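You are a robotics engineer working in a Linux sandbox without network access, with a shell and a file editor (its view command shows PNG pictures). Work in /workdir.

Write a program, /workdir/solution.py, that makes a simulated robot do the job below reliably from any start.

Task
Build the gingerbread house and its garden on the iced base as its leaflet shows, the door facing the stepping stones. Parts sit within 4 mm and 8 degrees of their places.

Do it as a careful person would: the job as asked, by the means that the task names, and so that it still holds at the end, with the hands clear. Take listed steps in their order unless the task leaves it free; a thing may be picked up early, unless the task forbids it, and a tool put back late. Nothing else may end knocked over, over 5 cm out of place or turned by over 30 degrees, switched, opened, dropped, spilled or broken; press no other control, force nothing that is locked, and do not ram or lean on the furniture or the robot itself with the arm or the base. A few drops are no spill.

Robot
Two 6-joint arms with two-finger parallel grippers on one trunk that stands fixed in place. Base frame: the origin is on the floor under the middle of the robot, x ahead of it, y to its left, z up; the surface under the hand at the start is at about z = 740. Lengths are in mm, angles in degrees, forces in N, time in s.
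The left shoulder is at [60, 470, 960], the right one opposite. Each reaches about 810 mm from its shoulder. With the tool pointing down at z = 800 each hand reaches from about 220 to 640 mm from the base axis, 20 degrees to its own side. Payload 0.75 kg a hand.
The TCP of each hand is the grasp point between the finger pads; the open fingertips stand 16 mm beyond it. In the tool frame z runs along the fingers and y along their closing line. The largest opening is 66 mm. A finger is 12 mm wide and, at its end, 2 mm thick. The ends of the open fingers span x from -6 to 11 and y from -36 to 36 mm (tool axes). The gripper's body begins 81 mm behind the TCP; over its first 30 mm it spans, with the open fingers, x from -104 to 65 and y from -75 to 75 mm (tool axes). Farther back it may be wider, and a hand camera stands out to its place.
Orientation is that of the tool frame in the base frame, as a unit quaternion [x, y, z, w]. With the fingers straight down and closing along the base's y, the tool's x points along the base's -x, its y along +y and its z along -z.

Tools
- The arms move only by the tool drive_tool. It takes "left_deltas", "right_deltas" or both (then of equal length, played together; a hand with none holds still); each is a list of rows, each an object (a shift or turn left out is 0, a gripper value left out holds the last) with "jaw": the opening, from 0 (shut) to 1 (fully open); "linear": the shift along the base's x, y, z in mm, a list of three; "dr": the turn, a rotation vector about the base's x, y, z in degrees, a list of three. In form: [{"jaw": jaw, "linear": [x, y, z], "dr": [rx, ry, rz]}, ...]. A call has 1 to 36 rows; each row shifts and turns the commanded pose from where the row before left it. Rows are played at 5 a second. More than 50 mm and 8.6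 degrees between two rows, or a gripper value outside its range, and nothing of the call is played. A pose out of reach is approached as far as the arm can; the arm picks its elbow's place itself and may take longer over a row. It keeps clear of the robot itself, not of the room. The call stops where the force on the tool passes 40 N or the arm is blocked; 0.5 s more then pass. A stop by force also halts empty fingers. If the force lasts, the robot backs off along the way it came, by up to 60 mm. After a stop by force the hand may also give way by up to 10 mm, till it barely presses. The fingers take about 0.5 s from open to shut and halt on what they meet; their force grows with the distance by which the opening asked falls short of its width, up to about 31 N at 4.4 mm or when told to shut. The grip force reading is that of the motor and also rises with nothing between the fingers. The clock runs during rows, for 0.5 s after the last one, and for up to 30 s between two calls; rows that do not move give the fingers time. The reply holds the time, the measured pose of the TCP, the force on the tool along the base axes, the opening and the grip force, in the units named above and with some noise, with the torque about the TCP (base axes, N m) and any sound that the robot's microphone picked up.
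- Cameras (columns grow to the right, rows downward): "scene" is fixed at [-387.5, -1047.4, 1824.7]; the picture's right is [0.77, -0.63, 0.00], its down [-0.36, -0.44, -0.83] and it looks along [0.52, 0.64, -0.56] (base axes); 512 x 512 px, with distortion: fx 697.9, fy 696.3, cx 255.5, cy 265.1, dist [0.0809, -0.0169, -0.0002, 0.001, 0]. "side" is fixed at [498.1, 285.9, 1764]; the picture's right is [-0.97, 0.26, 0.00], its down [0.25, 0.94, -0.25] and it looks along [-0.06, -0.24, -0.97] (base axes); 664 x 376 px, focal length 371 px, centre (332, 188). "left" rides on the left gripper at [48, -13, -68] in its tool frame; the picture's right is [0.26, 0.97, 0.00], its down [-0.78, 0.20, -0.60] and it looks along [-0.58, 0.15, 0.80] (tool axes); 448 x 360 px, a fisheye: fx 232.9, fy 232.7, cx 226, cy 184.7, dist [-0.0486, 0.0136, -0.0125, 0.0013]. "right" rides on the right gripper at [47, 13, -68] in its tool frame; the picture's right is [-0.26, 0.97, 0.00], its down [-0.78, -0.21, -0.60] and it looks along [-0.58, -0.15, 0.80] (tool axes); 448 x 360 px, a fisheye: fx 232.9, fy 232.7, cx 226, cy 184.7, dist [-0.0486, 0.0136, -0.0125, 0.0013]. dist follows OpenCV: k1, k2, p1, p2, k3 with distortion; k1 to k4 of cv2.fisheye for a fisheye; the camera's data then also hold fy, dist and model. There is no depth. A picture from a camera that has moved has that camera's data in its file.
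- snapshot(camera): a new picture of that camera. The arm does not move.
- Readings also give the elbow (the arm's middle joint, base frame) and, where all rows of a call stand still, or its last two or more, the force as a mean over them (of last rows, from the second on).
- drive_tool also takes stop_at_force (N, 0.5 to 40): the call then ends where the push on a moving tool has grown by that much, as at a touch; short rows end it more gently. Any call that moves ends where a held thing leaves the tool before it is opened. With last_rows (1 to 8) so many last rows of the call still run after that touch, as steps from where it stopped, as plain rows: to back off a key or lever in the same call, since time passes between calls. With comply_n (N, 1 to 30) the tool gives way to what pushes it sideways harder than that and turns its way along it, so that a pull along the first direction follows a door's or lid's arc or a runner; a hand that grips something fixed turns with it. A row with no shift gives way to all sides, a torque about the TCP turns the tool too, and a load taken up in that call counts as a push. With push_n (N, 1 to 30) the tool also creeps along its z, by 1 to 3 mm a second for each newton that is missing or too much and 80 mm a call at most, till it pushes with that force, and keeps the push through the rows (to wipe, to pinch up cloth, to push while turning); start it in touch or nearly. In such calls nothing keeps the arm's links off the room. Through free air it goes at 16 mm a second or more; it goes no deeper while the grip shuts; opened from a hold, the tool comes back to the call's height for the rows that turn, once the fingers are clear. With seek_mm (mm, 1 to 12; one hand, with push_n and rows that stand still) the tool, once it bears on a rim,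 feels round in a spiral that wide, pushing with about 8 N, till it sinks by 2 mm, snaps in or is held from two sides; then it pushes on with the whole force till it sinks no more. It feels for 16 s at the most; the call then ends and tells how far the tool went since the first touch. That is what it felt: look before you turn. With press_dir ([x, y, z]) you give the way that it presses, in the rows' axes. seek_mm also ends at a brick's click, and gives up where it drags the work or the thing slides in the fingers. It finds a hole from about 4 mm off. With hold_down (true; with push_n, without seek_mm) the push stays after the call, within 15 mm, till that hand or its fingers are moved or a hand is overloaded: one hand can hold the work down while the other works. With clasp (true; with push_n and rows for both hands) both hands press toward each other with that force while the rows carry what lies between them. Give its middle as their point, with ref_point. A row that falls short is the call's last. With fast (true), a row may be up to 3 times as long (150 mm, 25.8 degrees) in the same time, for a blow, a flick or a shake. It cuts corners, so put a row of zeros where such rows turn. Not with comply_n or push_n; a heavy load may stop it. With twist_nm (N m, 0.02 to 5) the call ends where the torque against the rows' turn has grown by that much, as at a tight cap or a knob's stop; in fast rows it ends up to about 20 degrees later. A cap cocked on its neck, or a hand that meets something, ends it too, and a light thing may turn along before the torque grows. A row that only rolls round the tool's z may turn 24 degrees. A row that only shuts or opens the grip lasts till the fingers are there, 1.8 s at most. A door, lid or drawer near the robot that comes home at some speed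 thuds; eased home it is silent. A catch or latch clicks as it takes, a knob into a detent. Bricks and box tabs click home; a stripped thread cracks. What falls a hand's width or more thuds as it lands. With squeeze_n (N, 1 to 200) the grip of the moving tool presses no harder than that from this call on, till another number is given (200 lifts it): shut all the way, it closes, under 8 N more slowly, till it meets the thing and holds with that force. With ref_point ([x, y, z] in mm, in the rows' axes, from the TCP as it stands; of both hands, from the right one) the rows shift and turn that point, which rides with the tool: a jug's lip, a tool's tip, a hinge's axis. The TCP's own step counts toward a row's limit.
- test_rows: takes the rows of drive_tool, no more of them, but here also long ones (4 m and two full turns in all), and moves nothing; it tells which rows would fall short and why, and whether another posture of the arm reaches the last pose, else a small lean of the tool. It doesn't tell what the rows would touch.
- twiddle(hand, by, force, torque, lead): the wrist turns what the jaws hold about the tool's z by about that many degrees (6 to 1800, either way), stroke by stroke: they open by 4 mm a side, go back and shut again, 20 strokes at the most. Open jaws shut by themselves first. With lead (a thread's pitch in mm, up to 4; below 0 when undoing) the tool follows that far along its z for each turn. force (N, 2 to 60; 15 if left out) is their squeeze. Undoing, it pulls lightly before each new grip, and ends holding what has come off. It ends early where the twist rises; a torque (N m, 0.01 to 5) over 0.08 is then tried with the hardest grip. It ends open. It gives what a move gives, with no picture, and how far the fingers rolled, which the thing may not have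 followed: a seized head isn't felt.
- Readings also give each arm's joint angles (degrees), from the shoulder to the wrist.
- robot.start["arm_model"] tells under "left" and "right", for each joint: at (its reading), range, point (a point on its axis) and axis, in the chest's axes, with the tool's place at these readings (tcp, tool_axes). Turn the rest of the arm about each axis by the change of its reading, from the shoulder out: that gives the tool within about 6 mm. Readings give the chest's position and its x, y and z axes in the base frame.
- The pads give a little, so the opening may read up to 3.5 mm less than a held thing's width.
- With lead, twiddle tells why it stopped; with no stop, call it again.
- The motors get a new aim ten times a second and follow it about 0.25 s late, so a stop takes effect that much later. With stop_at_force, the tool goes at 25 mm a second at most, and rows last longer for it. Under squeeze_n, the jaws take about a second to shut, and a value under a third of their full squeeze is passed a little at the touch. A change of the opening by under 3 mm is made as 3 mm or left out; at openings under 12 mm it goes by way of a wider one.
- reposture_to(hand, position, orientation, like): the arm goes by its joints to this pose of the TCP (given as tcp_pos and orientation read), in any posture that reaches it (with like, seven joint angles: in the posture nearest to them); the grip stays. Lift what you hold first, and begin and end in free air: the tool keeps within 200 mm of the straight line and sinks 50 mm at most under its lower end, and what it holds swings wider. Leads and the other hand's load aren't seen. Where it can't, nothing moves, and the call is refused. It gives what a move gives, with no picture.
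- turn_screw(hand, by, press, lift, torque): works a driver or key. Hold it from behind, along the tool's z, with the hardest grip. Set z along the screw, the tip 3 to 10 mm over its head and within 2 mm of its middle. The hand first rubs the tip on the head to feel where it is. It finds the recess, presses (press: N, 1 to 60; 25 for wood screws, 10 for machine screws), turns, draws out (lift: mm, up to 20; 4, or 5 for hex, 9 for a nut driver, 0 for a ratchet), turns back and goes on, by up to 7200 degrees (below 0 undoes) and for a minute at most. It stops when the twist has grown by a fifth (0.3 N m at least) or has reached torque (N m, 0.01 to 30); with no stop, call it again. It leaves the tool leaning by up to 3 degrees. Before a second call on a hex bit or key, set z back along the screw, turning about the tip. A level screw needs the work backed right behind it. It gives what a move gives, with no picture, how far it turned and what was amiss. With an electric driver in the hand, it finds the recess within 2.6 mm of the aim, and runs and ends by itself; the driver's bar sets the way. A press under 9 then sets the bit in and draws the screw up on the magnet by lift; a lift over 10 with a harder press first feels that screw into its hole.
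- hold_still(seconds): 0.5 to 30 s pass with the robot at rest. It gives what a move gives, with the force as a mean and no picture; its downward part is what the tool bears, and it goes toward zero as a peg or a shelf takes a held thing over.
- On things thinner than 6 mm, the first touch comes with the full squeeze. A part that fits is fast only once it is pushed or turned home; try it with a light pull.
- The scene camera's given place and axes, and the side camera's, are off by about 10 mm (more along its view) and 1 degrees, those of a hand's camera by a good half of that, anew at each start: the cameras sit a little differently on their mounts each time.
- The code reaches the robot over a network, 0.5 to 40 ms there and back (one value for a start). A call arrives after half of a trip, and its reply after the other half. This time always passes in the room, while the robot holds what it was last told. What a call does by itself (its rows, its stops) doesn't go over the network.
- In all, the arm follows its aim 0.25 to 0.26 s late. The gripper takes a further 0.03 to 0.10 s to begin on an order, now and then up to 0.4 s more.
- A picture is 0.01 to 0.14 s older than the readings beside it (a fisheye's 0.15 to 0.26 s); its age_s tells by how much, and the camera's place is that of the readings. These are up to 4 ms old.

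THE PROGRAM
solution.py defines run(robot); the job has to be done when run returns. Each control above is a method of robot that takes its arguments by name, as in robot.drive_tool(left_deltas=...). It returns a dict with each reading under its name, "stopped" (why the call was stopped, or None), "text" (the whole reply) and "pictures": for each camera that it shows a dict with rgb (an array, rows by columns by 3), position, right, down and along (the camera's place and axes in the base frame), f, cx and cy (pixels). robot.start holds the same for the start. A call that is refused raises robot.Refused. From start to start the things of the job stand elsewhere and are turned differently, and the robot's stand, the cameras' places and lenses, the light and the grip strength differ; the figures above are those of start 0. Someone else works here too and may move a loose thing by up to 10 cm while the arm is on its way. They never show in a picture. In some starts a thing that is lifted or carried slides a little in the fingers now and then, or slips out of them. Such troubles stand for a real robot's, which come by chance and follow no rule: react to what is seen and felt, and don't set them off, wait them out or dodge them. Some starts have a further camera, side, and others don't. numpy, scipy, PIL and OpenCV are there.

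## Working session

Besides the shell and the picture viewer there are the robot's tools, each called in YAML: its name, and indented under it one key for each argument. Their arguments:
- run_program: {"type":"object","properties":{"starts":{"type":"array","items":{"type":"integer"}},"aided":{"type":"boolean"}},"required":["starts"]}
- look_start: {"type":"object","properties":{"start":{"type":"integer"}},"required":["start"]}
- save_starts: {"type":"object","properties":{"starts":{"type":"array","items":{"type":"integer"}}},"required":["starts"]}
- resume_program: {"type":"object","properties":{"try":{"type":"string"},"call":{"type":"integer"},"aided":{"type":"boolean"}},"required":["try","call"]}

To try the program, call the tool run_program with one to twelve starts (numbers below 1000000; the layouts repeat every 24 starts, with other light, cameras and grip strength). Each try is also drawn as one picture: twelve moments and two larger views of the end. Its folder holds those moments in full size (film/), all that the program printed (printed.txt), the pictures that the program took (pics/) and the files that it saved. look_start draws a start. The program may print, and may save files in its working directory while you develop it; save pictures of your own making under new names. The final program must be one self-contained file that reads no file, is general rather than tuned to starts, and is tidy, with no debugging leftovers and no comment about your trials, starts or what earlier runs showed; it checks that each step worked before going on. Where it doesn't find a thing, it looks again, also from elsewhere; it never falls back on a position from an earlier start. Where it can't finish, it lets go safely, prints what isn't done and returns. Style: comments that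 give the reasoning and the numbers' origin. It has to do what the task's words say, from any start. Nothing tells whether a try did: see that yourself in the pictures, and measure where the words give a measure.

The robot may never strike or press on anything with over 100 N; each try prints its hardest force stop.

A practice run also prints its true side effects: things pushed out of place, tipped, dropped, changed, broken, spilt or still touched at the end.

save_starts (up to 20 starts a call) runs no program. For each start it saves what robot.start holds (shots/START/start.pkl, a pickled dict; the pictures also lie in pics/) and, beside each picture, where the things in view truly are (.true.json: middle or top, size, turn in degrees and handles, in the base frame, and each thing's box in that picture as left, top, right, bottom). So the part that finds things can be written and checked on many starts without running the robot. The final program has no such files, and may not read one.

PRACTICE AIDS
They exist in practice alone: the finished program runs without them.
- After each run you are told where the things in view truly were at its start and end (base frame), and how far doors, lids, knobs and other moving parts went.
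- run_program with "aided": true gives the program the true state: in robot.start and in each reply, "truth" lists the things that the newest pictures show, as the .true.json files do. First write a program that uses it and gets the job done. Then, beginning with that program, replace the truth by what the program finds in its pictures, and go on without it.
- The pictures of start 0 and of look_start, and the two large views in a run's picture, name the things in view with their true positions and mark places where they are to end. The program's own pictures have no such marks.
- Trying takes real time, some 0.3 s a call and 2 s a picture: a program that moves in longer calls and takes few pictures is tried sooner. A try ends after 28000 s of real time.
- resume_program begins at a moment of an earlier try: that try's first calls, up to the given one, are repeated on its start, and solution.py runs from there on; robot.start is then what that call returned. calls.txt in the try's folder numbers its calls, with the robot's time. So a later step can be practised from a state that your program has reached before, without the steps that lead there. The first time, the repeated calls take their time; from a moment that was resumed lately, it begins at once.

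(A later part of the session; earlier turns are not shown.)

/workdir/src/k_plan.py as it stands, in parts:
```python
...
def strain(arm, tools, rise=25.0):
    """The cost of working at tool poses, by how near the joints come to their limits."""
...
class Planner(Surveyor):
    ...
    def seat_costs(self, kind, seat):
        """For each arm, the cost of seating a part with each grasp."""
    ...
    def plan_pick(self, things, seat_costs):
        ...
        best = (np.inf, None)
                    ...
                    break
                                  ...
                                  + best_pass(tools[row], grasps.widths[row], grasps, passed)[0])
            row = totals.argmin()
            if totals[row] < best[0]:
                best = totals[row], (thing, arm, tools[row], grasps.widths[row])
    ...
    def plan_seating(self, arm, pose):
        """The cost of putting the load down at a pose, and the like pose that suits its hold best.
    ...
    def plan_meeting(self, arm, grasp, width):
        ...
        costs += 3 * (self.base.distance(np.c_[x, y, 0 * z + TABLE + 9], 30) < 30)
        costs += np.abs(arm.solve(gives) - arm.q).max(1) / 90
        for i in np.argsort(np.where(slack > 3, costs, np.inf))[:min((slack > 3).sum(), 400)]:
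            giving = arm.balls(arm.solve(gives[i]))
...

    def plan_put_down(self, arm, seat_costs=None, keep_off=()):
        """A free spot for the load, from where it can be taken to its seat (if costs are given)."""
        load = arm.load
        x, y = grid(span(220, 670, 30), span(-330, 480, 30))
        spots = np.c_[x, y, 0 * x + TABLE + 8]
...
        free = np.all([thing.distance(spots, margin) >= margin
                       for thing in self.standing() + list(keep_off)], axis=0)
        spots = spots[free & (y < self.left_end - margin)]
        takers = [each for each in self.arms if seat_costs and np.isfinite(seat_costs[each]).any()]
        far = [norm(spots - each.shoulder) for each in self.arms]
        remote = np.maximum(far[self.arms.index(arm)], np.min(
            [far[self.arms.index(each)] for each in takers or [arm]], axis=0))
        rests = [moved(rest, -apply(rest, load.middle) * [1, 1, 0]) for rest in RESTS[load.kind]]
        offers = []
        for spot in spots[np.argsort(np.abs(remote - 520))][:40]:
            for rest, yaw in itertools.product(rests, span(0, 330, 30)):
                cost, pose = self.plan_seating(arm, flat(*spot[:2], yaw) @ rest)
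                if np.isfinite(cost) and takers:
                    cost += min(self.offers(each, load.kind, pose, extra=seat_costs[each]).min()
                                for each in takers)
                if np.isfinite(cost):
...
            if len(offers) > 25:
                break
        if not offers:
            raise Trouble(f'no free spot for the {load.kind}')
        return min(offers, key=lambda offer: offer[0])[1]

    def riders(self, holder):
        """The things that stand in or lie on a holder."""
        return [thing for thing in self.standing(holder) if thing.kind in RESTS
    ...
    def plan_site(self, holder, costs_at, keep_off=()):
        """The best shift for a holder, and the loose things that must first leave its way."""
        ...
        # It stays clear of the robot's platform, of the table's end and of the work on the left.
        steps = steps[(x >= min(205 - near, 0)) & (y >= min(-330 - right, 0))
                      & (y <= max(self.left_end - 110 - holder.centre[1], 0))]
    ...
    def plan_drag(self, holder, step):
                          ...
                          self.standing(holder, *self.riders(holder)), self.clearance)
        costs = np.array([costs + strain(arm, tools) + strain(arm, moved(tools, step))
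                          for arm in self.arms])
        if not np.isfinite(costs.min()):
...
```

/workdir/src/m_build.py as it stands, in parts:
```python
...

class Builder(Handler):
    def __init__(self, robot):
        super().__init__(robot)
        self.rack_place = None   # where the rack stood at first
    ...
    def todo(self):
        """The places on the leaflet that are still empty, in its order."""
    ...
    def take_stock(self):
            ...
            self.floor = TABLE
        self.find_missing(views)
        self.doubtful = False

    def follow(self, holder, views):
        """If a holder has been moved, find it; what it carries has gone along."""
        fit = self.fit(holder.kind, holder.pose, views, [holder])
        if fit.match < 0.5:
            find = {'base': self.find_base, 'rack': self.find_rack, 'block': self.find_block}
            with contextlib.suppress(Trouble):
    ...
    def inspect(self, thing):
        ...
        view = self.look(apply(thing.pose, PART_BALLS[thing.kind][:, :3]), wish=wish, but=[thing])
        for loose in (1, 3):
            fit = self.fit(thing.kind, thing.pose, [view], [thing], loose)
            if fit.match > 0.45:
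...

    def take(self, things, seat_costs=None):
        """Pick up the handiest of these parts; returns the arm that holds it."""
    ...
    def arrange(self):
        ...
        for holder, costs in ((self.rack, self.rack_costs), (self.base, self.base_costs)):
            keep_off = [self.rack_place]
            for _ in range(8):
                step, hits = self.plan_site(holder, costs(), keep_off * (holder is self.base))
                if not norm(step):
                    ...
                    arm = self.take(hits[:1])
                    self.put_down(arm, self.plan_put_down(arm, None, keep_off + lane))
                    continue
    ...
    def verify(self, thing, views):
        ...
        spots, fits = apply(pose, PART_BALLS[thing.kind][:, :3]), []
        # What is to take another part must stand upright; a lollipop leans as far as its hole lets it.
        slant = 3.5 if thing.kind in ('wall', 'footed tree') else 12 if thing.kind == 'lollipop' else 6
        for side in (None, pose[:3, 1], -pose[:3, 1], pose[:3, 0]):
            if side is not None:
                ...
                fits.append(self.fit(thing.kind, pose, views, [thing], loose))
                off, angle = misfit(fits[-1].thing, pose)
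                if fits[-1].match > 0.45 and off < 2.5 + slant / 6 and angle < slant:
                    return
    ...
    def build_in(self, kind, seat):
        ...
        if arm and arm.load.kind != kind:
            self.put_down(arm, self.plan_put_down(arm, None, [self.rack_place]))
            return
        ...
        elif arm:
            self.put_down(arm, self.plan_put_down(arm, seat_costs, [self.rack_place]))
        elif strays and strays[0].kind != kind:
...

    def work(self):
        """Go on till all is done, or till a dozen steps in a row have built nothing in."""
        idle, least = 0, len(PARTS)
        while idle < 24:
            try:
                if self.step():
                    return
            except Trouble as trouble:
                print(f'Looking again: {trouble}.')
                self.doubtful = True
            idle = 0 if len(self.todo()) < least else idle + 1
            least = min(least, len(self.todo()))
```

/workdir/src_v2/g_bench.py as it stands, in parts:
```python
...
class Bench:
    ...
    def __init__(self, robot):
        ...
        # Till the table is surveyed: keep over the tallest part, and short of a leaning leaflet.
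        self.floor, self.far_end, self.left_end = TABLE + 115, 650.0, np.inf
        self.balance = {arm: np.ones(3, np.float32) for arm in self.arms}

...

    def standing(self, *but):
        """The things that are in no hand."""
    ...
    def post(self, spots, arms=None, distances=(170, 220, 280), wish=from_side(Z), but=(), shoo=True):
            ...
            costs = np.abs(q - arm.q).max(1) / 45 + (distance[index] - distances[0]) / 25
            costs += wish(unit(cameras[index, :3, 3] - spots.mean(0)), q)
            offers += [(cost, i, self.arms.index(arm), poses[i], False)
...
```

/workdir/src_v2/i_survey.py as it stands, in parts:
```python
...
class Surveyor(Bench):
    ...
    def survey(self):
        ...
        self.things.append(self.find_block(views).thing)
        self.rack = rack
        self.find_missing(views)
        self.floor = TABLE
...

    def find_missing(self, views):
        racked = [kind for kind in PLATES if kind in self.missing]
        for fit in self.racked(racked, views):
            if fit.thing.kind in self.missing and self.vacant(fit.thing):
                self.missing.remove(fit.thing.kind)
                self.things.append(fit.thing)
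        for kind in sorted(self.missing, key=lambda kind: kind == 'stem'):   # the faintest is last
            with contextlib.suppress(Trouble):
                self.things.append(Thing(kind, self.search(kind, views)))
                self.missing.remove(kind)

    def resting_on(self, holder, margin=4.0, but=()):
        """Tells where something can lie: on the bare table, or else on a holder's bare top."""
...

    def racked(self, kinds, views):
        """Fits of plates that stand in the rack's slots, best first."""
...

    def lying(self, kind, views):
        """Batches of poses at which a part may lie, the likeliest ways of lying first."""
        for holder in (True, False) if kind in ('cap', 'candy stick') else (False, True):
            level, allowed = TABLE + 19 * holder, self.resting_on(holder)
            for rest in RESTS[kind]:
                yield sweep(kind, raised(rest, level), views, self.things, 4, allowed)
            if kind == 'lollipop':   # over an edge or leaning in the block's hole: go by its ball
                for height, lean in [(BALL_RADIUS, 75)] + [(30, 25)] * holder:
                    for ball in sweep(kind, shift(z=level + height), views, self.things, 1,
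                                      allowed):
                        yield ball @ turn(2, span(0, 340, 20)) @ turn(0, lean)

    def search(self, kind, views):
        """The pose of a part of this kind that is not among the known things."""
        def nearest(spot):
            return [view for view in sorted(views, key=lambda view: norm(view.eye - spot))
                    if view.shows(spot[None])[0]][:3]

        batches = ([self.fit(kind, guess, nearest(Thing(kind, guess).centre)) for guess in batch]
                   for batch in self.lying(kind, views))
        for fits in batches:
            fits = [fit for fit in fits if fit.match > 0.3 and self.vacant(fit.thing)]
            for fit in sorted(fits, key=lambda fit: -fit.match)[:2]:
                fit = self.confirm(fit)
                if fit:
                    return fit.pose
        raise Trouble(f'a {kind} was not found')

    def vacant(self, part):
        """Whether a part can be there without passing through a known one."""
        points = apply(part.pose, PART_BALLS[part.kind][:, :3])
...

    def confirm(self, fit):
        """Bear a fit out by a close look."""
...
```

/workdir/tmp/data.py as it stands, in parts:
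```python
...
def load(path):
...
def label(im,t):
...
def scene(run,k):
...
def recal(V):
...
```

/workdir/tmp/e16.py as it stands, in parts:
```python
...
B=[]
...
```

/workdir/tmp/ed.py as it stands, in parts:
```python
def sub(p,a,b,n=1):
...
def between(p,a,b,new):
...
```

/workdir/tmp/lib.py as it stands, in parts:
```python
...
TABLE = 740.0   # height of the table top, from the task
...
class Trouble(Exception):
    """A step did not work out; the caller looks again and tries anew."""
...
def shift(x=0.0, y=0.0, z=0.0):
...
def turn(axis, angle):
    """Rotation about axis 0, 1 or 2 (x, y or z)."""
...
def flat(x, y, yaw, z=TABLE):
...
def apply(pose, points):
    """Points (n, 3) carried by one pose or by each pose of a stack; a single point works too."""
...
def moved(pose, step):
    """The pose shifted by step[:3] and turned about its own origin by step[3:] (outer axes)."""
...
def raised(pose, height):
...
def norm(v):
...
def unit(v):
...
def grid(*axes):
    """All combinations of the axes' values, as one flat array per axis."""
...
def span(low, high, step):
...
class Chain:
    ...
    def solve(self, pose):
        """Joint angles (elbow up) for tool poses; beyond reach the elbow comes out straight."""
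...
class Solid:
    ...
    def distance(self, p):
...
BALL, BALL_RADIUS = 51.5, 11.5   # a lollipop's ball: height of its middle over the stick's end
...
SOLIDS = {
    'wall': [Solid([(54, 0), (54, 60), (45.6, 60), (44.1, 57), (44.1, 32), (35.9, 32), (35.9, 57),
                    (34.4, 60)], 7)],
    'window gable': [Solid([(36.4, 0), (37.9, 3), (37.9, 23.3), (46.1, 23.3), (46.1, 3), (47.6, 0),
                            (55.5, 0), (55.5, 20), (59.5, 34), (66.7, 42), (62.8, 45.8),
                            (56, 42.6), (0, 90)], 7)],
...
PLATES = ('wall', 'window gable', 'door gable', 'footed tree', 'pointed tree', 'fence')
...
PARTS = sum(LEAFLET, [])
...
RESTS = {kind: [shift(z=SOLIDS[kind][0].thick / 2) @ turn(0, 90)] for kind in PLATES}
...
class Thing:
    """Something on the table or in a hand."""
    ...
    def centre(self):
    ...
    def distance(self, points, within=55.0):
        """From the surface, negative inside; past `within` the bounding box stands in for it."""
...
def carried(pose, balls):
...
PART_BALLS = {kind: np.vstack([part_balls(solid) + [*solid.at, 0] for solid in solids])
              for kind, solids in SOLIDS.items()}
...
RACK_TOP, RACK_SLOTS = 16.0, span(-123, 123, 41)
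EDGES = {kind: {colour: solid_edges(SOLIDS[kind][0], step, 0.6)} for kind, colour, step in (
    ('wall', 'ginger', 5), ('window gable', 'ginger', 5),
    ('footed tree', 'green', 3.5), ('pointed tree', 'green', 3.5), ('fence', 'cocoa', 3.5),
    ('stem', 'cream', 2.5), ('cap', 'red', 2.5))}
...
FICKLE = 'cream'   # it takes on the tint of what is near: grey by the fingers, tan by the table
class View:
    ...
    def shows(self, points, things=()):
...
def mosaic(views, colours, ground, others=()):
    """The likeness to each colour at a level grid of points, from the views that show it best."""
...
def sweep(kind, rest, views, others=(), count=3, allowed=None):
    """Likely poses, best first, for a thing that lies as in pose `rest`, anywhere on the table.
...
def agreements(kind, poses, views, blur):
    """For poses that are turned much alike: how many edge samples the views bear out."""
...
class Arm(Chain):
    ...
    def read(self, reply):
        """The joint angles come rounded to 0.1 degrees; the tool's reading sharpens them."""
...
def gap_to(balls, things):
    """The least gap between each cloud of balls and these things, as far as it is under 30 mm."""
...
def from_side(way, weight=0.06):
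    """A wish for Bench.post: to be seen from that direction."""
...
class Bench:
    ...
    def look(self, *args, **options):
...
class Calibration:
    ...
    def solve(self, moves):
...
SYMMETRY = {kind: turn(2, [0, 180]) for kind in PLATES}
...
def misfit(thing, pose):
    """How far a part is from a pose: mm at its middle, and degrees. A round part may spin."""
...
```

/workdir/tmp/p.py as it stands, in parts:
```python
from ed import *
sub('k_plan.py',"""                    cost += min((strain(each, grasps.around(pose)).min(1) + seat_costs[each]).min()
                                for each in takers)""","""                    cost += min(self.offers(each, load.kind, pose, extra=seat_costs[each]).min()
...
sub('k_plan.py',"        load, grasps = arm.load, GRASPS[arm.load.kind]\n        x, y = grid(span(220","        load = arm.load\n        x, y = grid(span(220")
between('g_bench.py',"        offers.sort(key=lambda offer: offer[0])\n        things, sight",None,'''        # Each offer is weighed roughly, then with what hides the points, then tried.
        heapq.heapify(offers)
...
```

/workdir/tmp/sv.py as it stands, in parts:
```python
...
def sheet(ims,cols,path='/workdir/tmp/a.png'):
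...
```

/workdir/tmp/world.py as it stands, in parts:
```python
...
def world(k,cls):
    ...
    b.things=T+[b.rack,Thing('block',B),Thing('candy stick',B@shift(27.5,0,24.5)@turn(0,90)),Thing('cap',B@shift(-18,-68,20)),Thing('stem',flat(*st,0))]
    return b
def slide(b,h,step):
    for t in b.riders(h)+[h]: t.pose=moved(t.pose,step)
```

View /workdir/tmp/a.png

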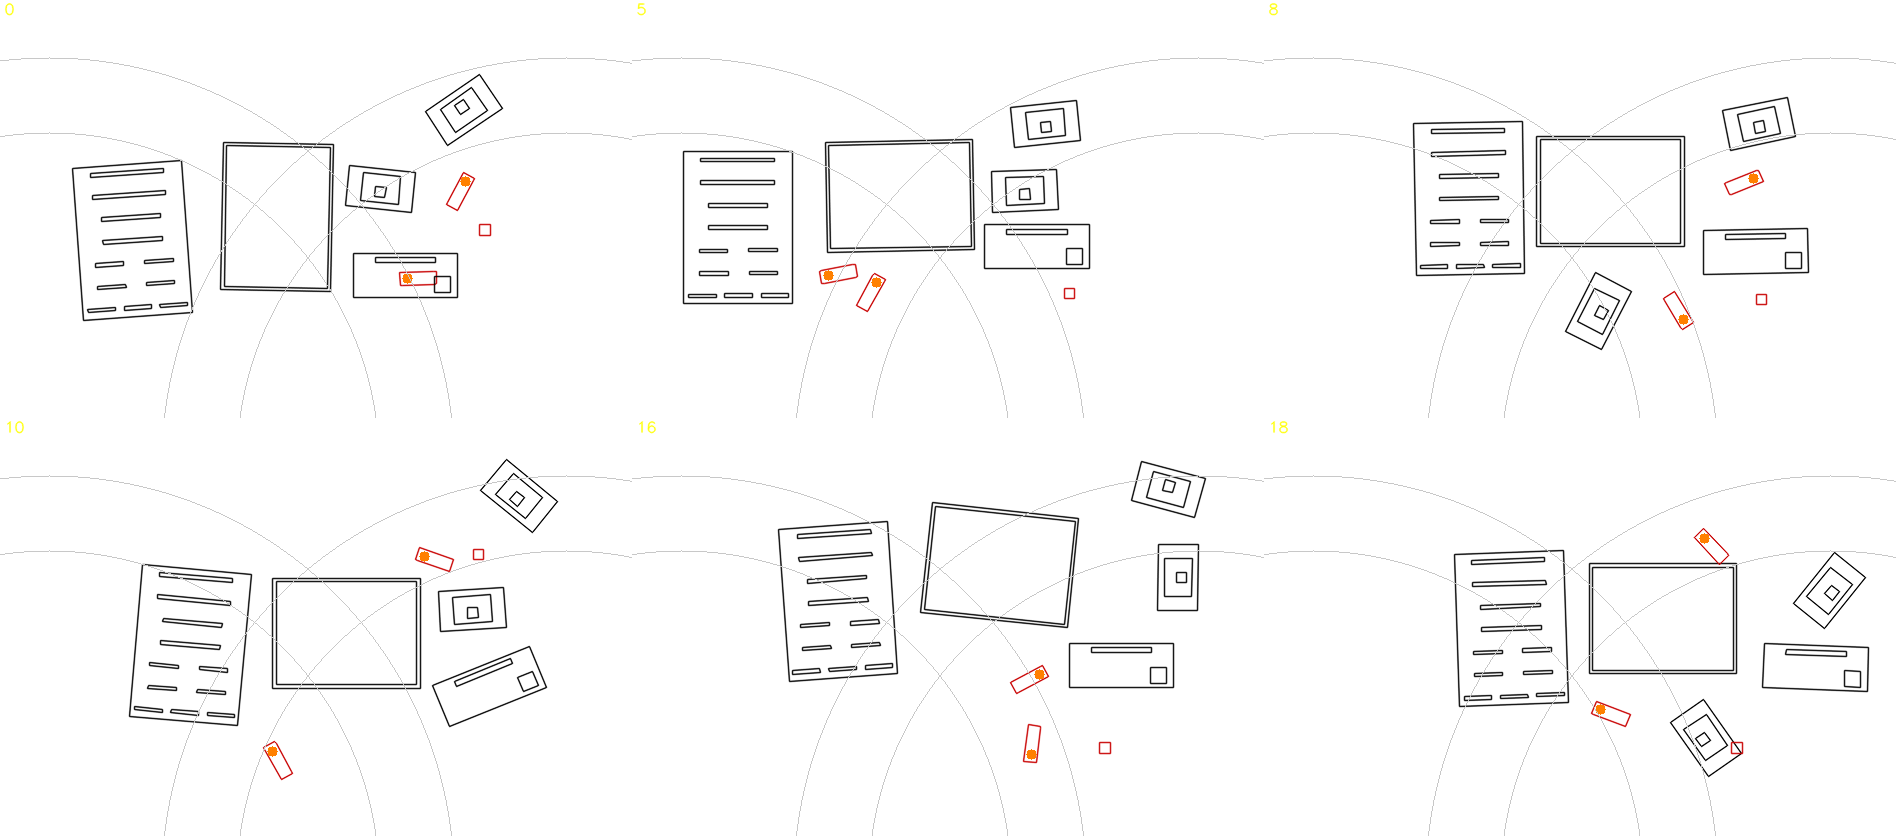

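```bash
cd /workdir/tmp && python3 - <<'E'
from sv import *
ims=[]
for run,k in (('020',0),('020',6),('020',8),('021',18),('020',5),('021',22)):
    V,T,G=scene(run,k); recal(V); m=np.ascontiguousarray(mosaic(V,cell=2.0))
    for x in range(200,900,100):
        for y in range(-600,600,100): cv2.circle(m,(int((560-y)/2),int((860-x)/2)),2 if y else 4,(255,0,0),-1)
    ims.append(label(m,k))
sheet(ims,3)
E
```

```text
(no output)
```

View /workdir/tmp/a.png

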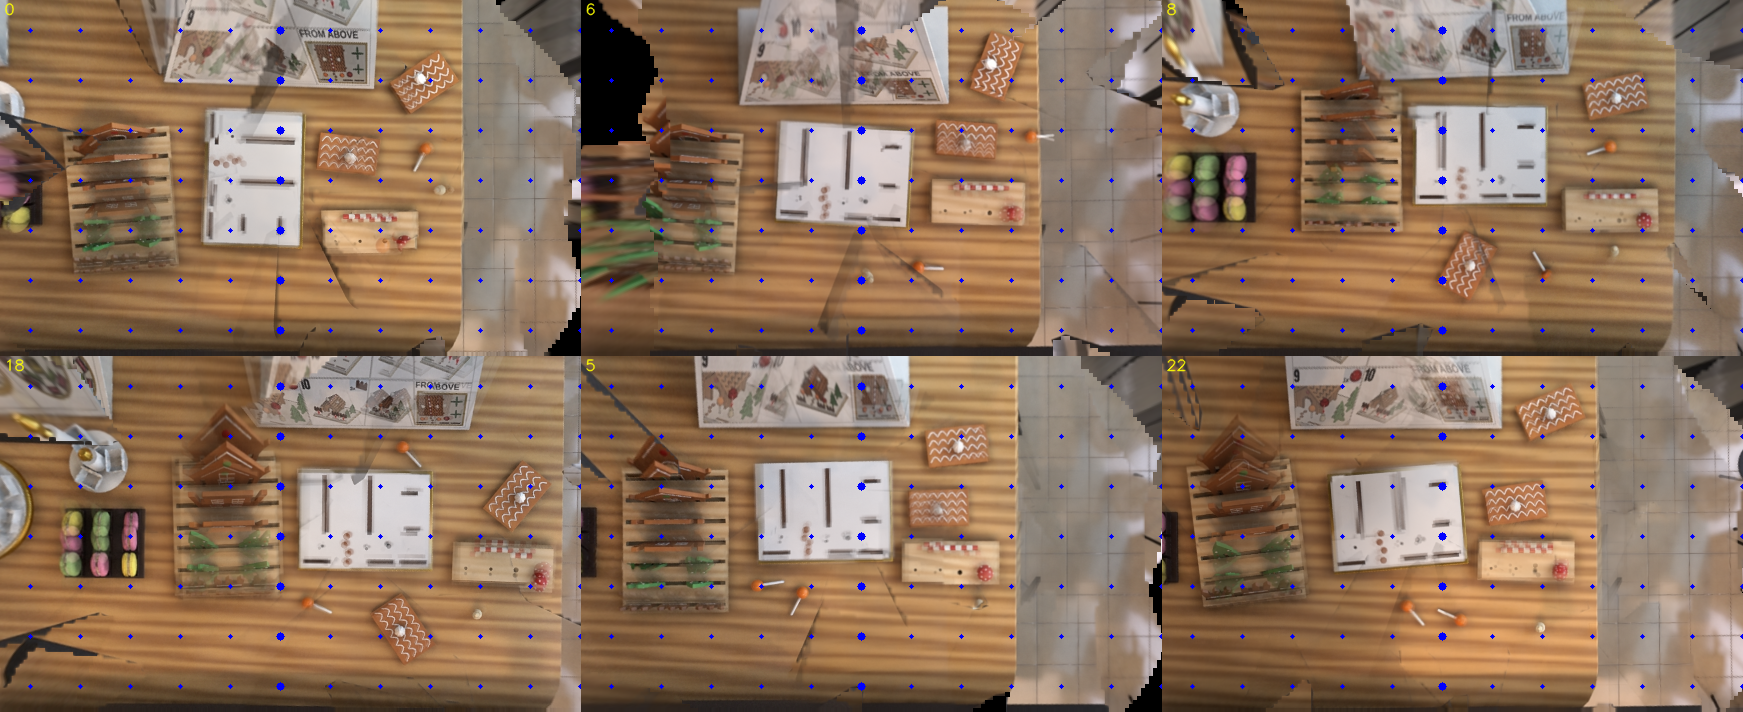

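```bash
cd /workdir/tmp && python3 - <<'E'
from ed import *
sub('g_bench.py',"""        self.floor, self.far_end, self.left_end = TABLE + 115, 650.0, np.inf
""","""        self.floor, self.far_end = TABLE + 115, 650.0
        self.left_end, self.right_end = np.inf, -np.inf   # of the room for the kit
        self.setbacks, self.random = 0, np.random.default_rng(0)
""")
sub('g_bench.py',"""    def standing(self""",'''    def whim(self, shape=None):
        """A chance cost that grows with each setback, so that a failed plan is not made again."""
        return 1.5 * self.setbacks * self.random.random(shape)

    def standing(self''')
sub('g_bench.py',"costs += wish(unit(cameras[index, :3, 3] - spots.mean(0)), q)","costs += wish(unit(cameras[index, :3, 3] - spots.mean(0)), q) + self.whim(len(q))")
sub('i_survey.py',"""        self.rack = rack
""","""        self.right_end = self.things[-1].centre[1] - 115   # the table ends soon after the block
        self.rack = rack
""")
sub('k_plan.py',"""            row = totals.argmin()
            if totals[row] < best[0]:""","""            totals += self.whim(len(totals))
            row = totals.argmin()
            if totals[row] < best[0]:""")
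sub('k_plan.py',"""        costs += np.abs(arm.solve(gives) - arm.q).max(1) / 90
""","""        costs += np.abs(arm.solve(gives) - arm.q).max(1) / 90 + self.whim(len(gives))
""")
between('k_plan.py',"        x, y = grid(span(220, 670, 30)","        takers = ","""        margin = (norm(load.size[:2]) if load.kind == 'roof' else norm(load.size)) + 24
        x, y = grid(span(165 + margin, 700, 25), span(self.right_end + margin, self.left_end - margin, 25))
        spots = np.c_[x, y, 0 * x + TABLE + 8]
        spots = spots[np.all([thing.distance(spots, margin) >= margin
                              for thing in self.standing() + list(keep_off)], axis=0)]
""")
sub('k_plan.py',"""        for spot in spots[np.argsort(np.abs(remote - 520))][:40]:""","""        for spot in spots[np.argsort(np.abs(remote - 520) + 30 * self.whim(len(spots)))][:90]:""")
sub('k_plan.py',"(y >= min(-330 - right, 0))","(y >= min(self.right_end - right, 0))")
sub('k_plan.py',"""        costs = np.array([costs + strain(arm, tools) + strain(arm, moved(tools, step))
                          for arm in self.arms])""","""        costs = np.array([costs + strain(arm, tools) + strain(arm, moved(tools, step))
                          + self.whim(len(tools)) for arm in self.arms])""")
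sub('m_build.py',"self.plan_put_down(arm, None, keep_off + lane)","self.plan_put_down(arm, None, lane)")
sub('m_build.py',"self.plan_put_down(arm, None, [self.rack_place])","self.plan_put_down(arm)")
sub('m_build.py',"self.plan_put_down(arm, seat_costs, [self.rack_place])","self.plan_put_down(arm, seat_costs)")
sub('m_build.py',"""            keep_off = [self.rack_place]
            for _ in range(8):
                step, hits = self.plan_site(holder, costs(), keep_off * (holder is self.base))""","""            for _ in range(8):
                step, hits = self.plan_site(holder, costs(), [self.rack_place] * (holder is self.base))""")
s=open('world.py').read(); s=s.replace("    return b\n","    b.right_end=B[1,3]-115\n    return b\n"); open('world.py','w').write(s)
E
python3 ../build.py; export OMP_NUM_THREADS=1 OPENBLAS_NUM_THREADS=1; (timeout 570 python3 fake2.py 8 16 22 > o1.txt 2>&1 &) ; timeout 570 python3 fake2.py 23 5 14 > o2.txt 2>&1; sleep 10; cat o1.txt o2.txt; sed -n 1,14p ../runs/024_start3/note.txt | cut -c1-200; python3 sv.py 024_start3 18 19 20 21
```

```text
8 rack [-140.    0.] roof:RTROUBLE no free spot for the roof [('arrange', 2237), ('plan_put_down', 1815)] | 55 s sim, 5 cpu
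16 rack [-140.    0.] base [   0. -120.] wall:L~>R3 wall:L~>R2 TROUBLE no window gable can be reached [('step', 2308), ('build_in', 2295), ('take', 2224)] | 197 s sim, 8 cpu
22 loll:L_ loll:R_ base [-220.    0.] wall:L>L0 wall:L>L0 wind:L>L0 door:L>L0 roof:R>R1 roof:R_ roof:L>L1 cand:R>R6 foot:L>L2 foot:L>L1 poin:L>L3 poin:L>L3 stem:R>R2 loll:L>L2 loll:R>R4 cap:R>R1 fenc:L>L1 fenc:L>L1 fenc:L>L1 | 943 s sim, 39 cpu
23 roof:RTROUBLE no free spot for the roof [('arrange', 2237), ('plan_put_down', 1815)] | 22 s sim, 5 cpu
5 loll:L_ loll:L_ base [-220.    0.] wall:L>L0 wall:L>L1 wind:L>L0 door:L>L0 roof:R>R1 roof:R_ roof:L>L1 cand:R>R6 foot:L>L2 foot:L>L1 poin:L>L4 poin:L>L3 stem:R>R2 loll:L>L2 loll:L_ loll:L>L3 cap:R>R1 fenc:L>L1 fenc:L>L1 fenc:L>L1 | 991 s sim, 47 cpu
14 roof:R_ base [-220.    0.] wall:L>L0 wall:L>L1 wind:L>L0 door:L>L0 roof:R>R1 roof:R_ roof:L>L1 cand:R>R4 foot:L>L3 foot:L>L2 poin:L>L5 poin:L>L3 stem:R>R2 loll:R>R3 loll:R_ loll:R>R1 cap:R>R1 fenc:L>L1 fenc:L>L1 fenc:L>L2 | 934 s sim, 39 cpu
[ 148  132  23] confirm roof [ 555. -162.  755.] 0.9 0.96
[ 155  138  24] confirm roof [ 733. -178.  756.] 0.89 0.93
[ 167  144  25] confirm candy stick [ 476. -223.  763.] 0.8 0.83
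[ 178  151  26] confirm lollipop [ 362. -133.  748.] 0.83 0.79
[ 189  157  27] confirm lollipop [ 282. -285.  746.] 0.7 0.74
[ 194  162  28] confirm cap [ 431. -292.  767.] 0.8 0.94
[ 200  168  29] confirm stem [ 654. -255.  763.] 0.65 0.66
[ 200  168  29] prepare missing ['door gable'] ['base [449.  81. 748.]', 'leaflet [842. 132. 875.]', 'rack [424. 320. 747.]', 'block [ 449. -223.  749.]', 'roof [ 555. -162.  756.]', 'roof [ 732. -178
[ 235  210  39] follow base [449.  81. 748.]m0.97 n1175 [ 0.2 -0.5 -0.2 -0.   0.   0. ]
[ 235  210  39] follow rack [424. 320. 747.]m0.68 n646 [ 0.   0.1 -0.5  0.   0.   0. ]
[ 236  210  39] follow block [ 449. -223.  749.]m0.68 n1225 [ 0.2 -0.1 -0.6 -0.   0.  -0.1]
[ 243  210  39] take_stock missing ['door gable']
[ 266  238  40] drag base [350.  43. 748.] [-100.  -40.   -0.]
[ 301  283  46] find_holder base [352.  43. 748.] -178
```

View /workdir/tmp/a.png

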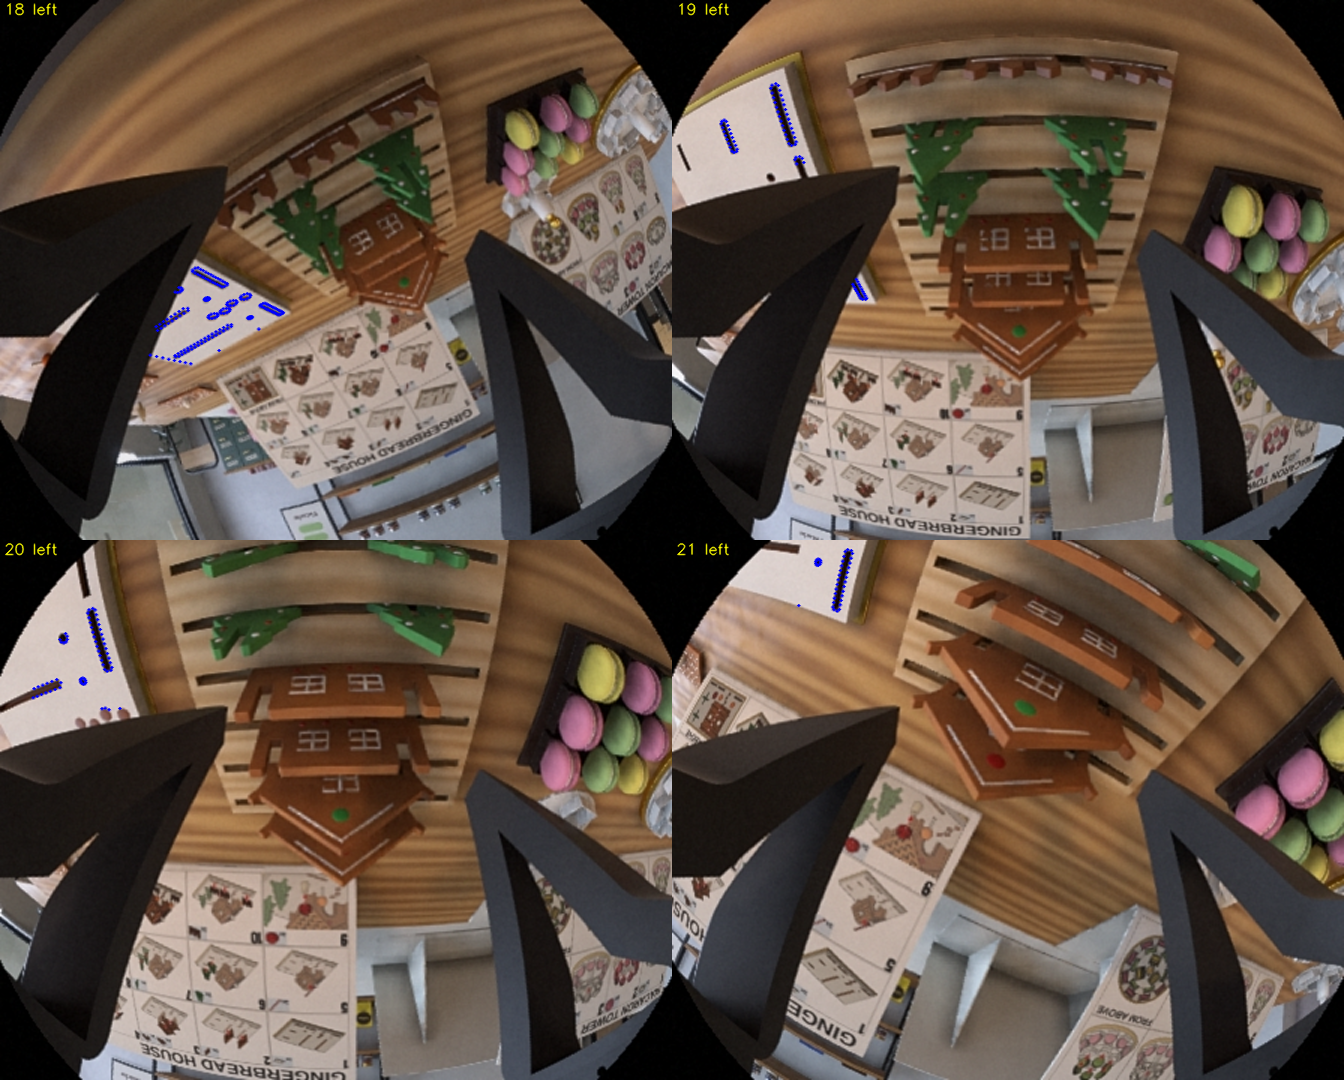

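```bash
cd /workdir/tmp && python3 - <<'E'
from ed import *
between('k_plan.py',"    def plan_put_down","    def riders",'''    def plan_put_down(self, arm, seat_costs=None, keep_off=()):
        """A free spot for the load, from where it can be taken to its seat (if costs are given)."""
        load, things = arm.load, self.standing() + list(keep_off)
        rests = [moved(rest, -apply(rest, load.middle) * [1, 1, 0]) for rest in RESTS[load.kind]]
        x, y = grid(span(210, 700, 25), span(self.right_end + 30, self.left_end - 30, 25))
        spots = np.c_[x, y, 0 * x + TABLE + 8]
        spots = spots[np.all([thing.distance(spots) > 35 for thing in things], axis=0)]
        takers = [each for each in self.arms if seat_costs and np.isfinite(seat_costs[each]).any()]
        far = {each: norm(spots - each.shoulder) for each in self.arms}
        remote = np.maximum(far[arm], np.min([far[each] for each in takers or [arm]], axis=0))
        offers = []
        for spot, rest in itertools.product(
                spots[np.argsort(np.abs(remote - 520) + 30 * self.whim(len(spots)))], rests):
            poses = flat(*spot[:2], span(0, 330, 30)) @ rest
            balls = carried(poses, PART_BALLS[load.kind])
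            x, y = balls[..., 0], balls[..., 1]
            inside = ((x > 195) & (y > self.right_end + 15) & (y < self.left_end - 20)).all(1)
            for pose in poses[inside & (gap_to(balls, things) > 26)]:
                cost, pose = self.plan_seating(arm, pose)
                if np.isfinite(cost) and takers:
                    cost += min(self.offers(each, load.kind, pose, extra=seat_costs[each]).min()
                                for each in takers)
                if np.isfinite(cost):
                    offers.append((cost + 30 * (rest is not rests[0]), pose))
            if len(offers) > 40:
                break
        if not offers:
            raise Trouble(f'no free spot for the {load.kind}')
        return min(offers, key=lambda offer: offer[0])[1]

''')
between('i_survey.py',"    def find_missing","        for kind in sorted(self.missing, key",'''    def find_missing(self, views):
        self.find_racked(views)
        for x, lean in ((100, -0.5), (-100, -0.8), (0, 0.5), (100, 0.5)):   # plates hide each other
            if set(self.missing) & set(PLATES):
                with contextlib.suppress(Trouble):
                    way = np.sign(self.rack.pose[0, 0]) * self.rack.pose[:3, 0]
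                    spots = self.rack.centre + x * way + np.outer((-30, 0, 30), Y) + 55 * Z
                    views = views + [self.look(spots, wish=from_side(Z + lean * way, 0.3))]
                    self.find_racked(views[-1:])
''')
between('i_survey.py',"    def racked(","    def lying(",'''    def find_racked(self, views):
        """Look for the missing plates in the rack's slots."""
        views, fits = sorted(views, key=lambda view: norm(view.eye - self.rack.centre))[:5], []
        for kind, slot in itertools.product(sorted(set(self.missing) & set(PLATES)), RACK_SLOTS):
            room = 100 - SOLIDS[kind][0].size[0]
            places, leans = grid(span(-room, room, 2.5), (-6, 0, 6))
            poses = self.rack.pose @ flat(slot, places, 90, 5) @ turn(0, leans)
            scores = agreements(kind, poses, views, 2)
            while scores.max() > 2.4 * len(views):
                best = scores.argmax()
                scores[np.abs(places - places[best]) < (105 - room) * 1.2] = 0
                fits.append(self.fit(kind, poses[best], views))
        # A third of the samples find some edge by chance; what counts is how many more do.
        for fit in sorted(fits, key=lambda fit: (0.35 - fit.match) * fit.count):
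            if (fit.thing.kind in self.missing and self.vacant(fit.thing)
                    and fit.match > (0.35 if len(views) > 1 else 0.55) and fit.count > 25):
                self.missing.remove(fit.thing.kind)
                self.things.append(fit.thing)

''')
between('i_survey.py',"    def lying(","    def vacant(",'''    def lying(self, kind, views):
        """Batches of poses at which a part may lie, the likeliest ways of lying first."""
        for holder in (True, False) if kind in ('cap', 'candy stick') else (False, True):
            level, allowed = TABLE + 19 * holder, self.resting_on(holder)
            for rest in RESTS[kind][::-1 if kind == 'stem' else 1]:
                yield sweep(kind, raised(rest, level), views, self.things, 4, allowed)
            if kind == 'lollipop':   # over an edge or leaning in the block's hole: go by its ball
                for height, lean in [(BALL_RADIUS, 75)] + [(30, 25)] * holder:
                    for ball in sweep(kind, shift(z=level + height), views, self.things, 1,
                                      allowed):
                        yield ball @ turn(2, span(0, 340, 20)) @ turn(0, lean)
        yield [self.base.pose @ seat for each, seat in PARTS if each == kind]

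    def search(self, kind, views):
        """The pose of a part of this kind that is not among the known things."""
        def nearest(spot):
            return [view for view in sorted(views, key=lambda view: norm(view.eye - spot))
                    if view.shows(spot[None])[0]][:3]

        batches = ([self.fit(kind, guess, nearest(Thing(kind, guess).centre)) for guess in batch]
                   for batch in self.lying(kind, views))
        for fits in batches:
            fits = [fit for fit in fits if fit.match > 0.3 and self.vacant(fit.thing)]
            for fit in sorted(fits, key=lambda fit: -fit.match)[:2]:
                fit = self.confirm(fit)
                if fit:
                    return fit.pose
        raise Trouble(f'a {kind} was not found')

''')
between('i_survey.py',"    def confirm(",None,'''    def refit(self, kind, guess, views, but=()):
        """Fit a part that may have shifted or tipped: ever more loosely till it matches well."""
        fits = []
        for loose in (1, 3, 6):
            fits.append(self.fit(kind, guess, views, but, loose))
            if loose > 1:
                fits[-1] = self.fit(kind, fits[-1].pose, views, but, 1.5)
            if fits[-1].match > 0.7:
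                break
        return max(fits, key=lambda fit: fit.match - 0.07 * fits.index(fit))

    def confirm(self, fit):
        """Bear a fit out by a close look."""
        try:
            view = self.look(fit.thing.centre)
        except Trouble:
            return None
        fit = self.refit(fit.thing.kind, fit.pose, [view] + fit.views[:1])
        sure = fit.match > (0.7 if FICKLE in EDGES[fit.thing.kind] else 0.5)
        return fit if sure and fit.count > 20 and self.vacant(fit.thing) else None
''')
between('m_build.py',"        for loose in (1, 3):\n            fit = self.fit(thing.kind, thing.pose, [view], [thing], loose)","    def take(",'''        fit = self.refit(thing.kind, thing.pose, [view], [thing])
        if fit.match < 0.47:
            thing.lost = True
            raise Trouble(f'the {thing.kind} is no longer where it was')
        thing.pose = fit.pose

''')
sub('m_build.py',"""        self.find_missing(views)
        self.doubtful = False
""","""        self.find_missing(views)
        for kind, seat in self.todo():   # a part may have slipped right into its place
            for thing in self.loose(kind):
                for like in seat @ SYMMETRY[kind]:
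                    if sits(thing, self.base.pose @ like):
                        thing.seat = like
        self.doubtful = False
""")
sub('m_build.py',"""

class Builder(Handler):""",'''

def sits(thing, pose):
    """Whether a part is as near its place as the task asks, 4 mm and 8 degrees.

    What is to take another part must stand more upright than that. A lollipop's ball swings out
    as far as the hole lets it lean, and the candy stick sinks some 2 mm from where it is let go.
    """
    off, angle = misfit(thing, pose)
    if thing.kind in ('wall', 'footed tree'):
        return off < 3.5 and angle < 4
    return off < (4.5 if thing.kind in ('lollipop', 'candy stick') else 3.5) and angle < 8


class Builder(Handler):''')
between('m_build.py',"        # What is to take another part must stand upright; a","        for side in (None","")
sub('m_build.py',"""                off, angle = misfit(fits[-1].thing, pose)
                if fits[-1].match > 0.45 and off < 2.5 + slant / 6 and angle < slant:""","""                if fits[-1].match > 0.45 and sits(fits[-1].thing, pose):""")
between('m_build.py',"    def work(",None,'''    def work(self):
        """Go on till all is done, or till many steps in a row have built nothing in."""
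        idle, least = 0, len(PARTS)
        while idle < 24:
            try:
                if self.step():
                    return
            except Trouble as trouble:
                print(f'Looking again: {trouble}.')
                self.doubtful, self.setbacks = True, self.setbacks + 1
            idle += 1
            if len(self.todo()) < least:
                idle, least, self.setbacks = 0, len(self.todo()), 0
''')
E
python3 ../build.py; export OMP_NUM_THREADS=1 OPENBLAS_NUM_THREADS=1; (timeout 570 python3 fake2.py 8 16 > o1.txt 2>&1 &) ; timeout 570 python3 fake2.py 23 5 > o2.txt 2>&1; sleep 3; cat o1.txt o2.txt; ls ../shots/16/pics
```

```text
8 rack [-140.    0.] roof:R_ loll:R_ base [-220.    0.] wall:L>L1 wall:L>L4 wind:L>L1 door:L>L1 roof:R>R0 roof:R>R1 cand:R>R2 foot:R>R1 foot:L~>R1 poin:L~>R2 poin:L~>R1 stem:R>R2 loll:R>R2 loll:R>R5 cap:R>R0 fenc:L>L1 fenc:L>L4 fenc:L>L5 rack [140.  -0.] | 1040 s sim, 40 cpu
16 rack [-140.    0.] base [   0. -120.] wall:L~>R3 wall:L~>R2 TROUBLE no window gable can be reached [('step', 2341), ('build_in', 2328), ('take', 2260)] | 197 s sim, 9 cpu
23 roof:R_ loll:L_ base [-240.   40.] wall:L>L0 wall:L>L1 wind:L>L1 door:L>L0 roof:R>R1 roof:R>R2 cand:R>R3 foot:L>L4 foot:L>L2 poin:L~>R1 poin:L>L4 stem:R>R2 loll:L>L2 loll:R>R3 cap:R>R1 fenc:L>L1 fenc:L>L1 fenc:L>L2 | 933 s sim, 35 cpu
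5 loll:L_ loll:L_ base [-220.    0.] wall:L>L0 wall:L>L1 wind:L>L0 door:L>L0 roof:R>R1 roof:R_ roof:L>L0 cand:R>R6 foot:L>L2 foot:L>L1 poin:L>L4 poin:L>L3 stem:R>R2 loll:L>L2 loll:R>R7 cap:R>R1 fenc:L>L1 fenc:L>L1 fenc:L>L1 | 952 s sim, 39 cpu
000_left.json
000_left.png
000_left.true.json
000_right.json
000_right.png
000_right.true.json
000_scene.json
000_scene.png
000_scene.true.json
000_side.json
000_side.png
000_side.true.json
```

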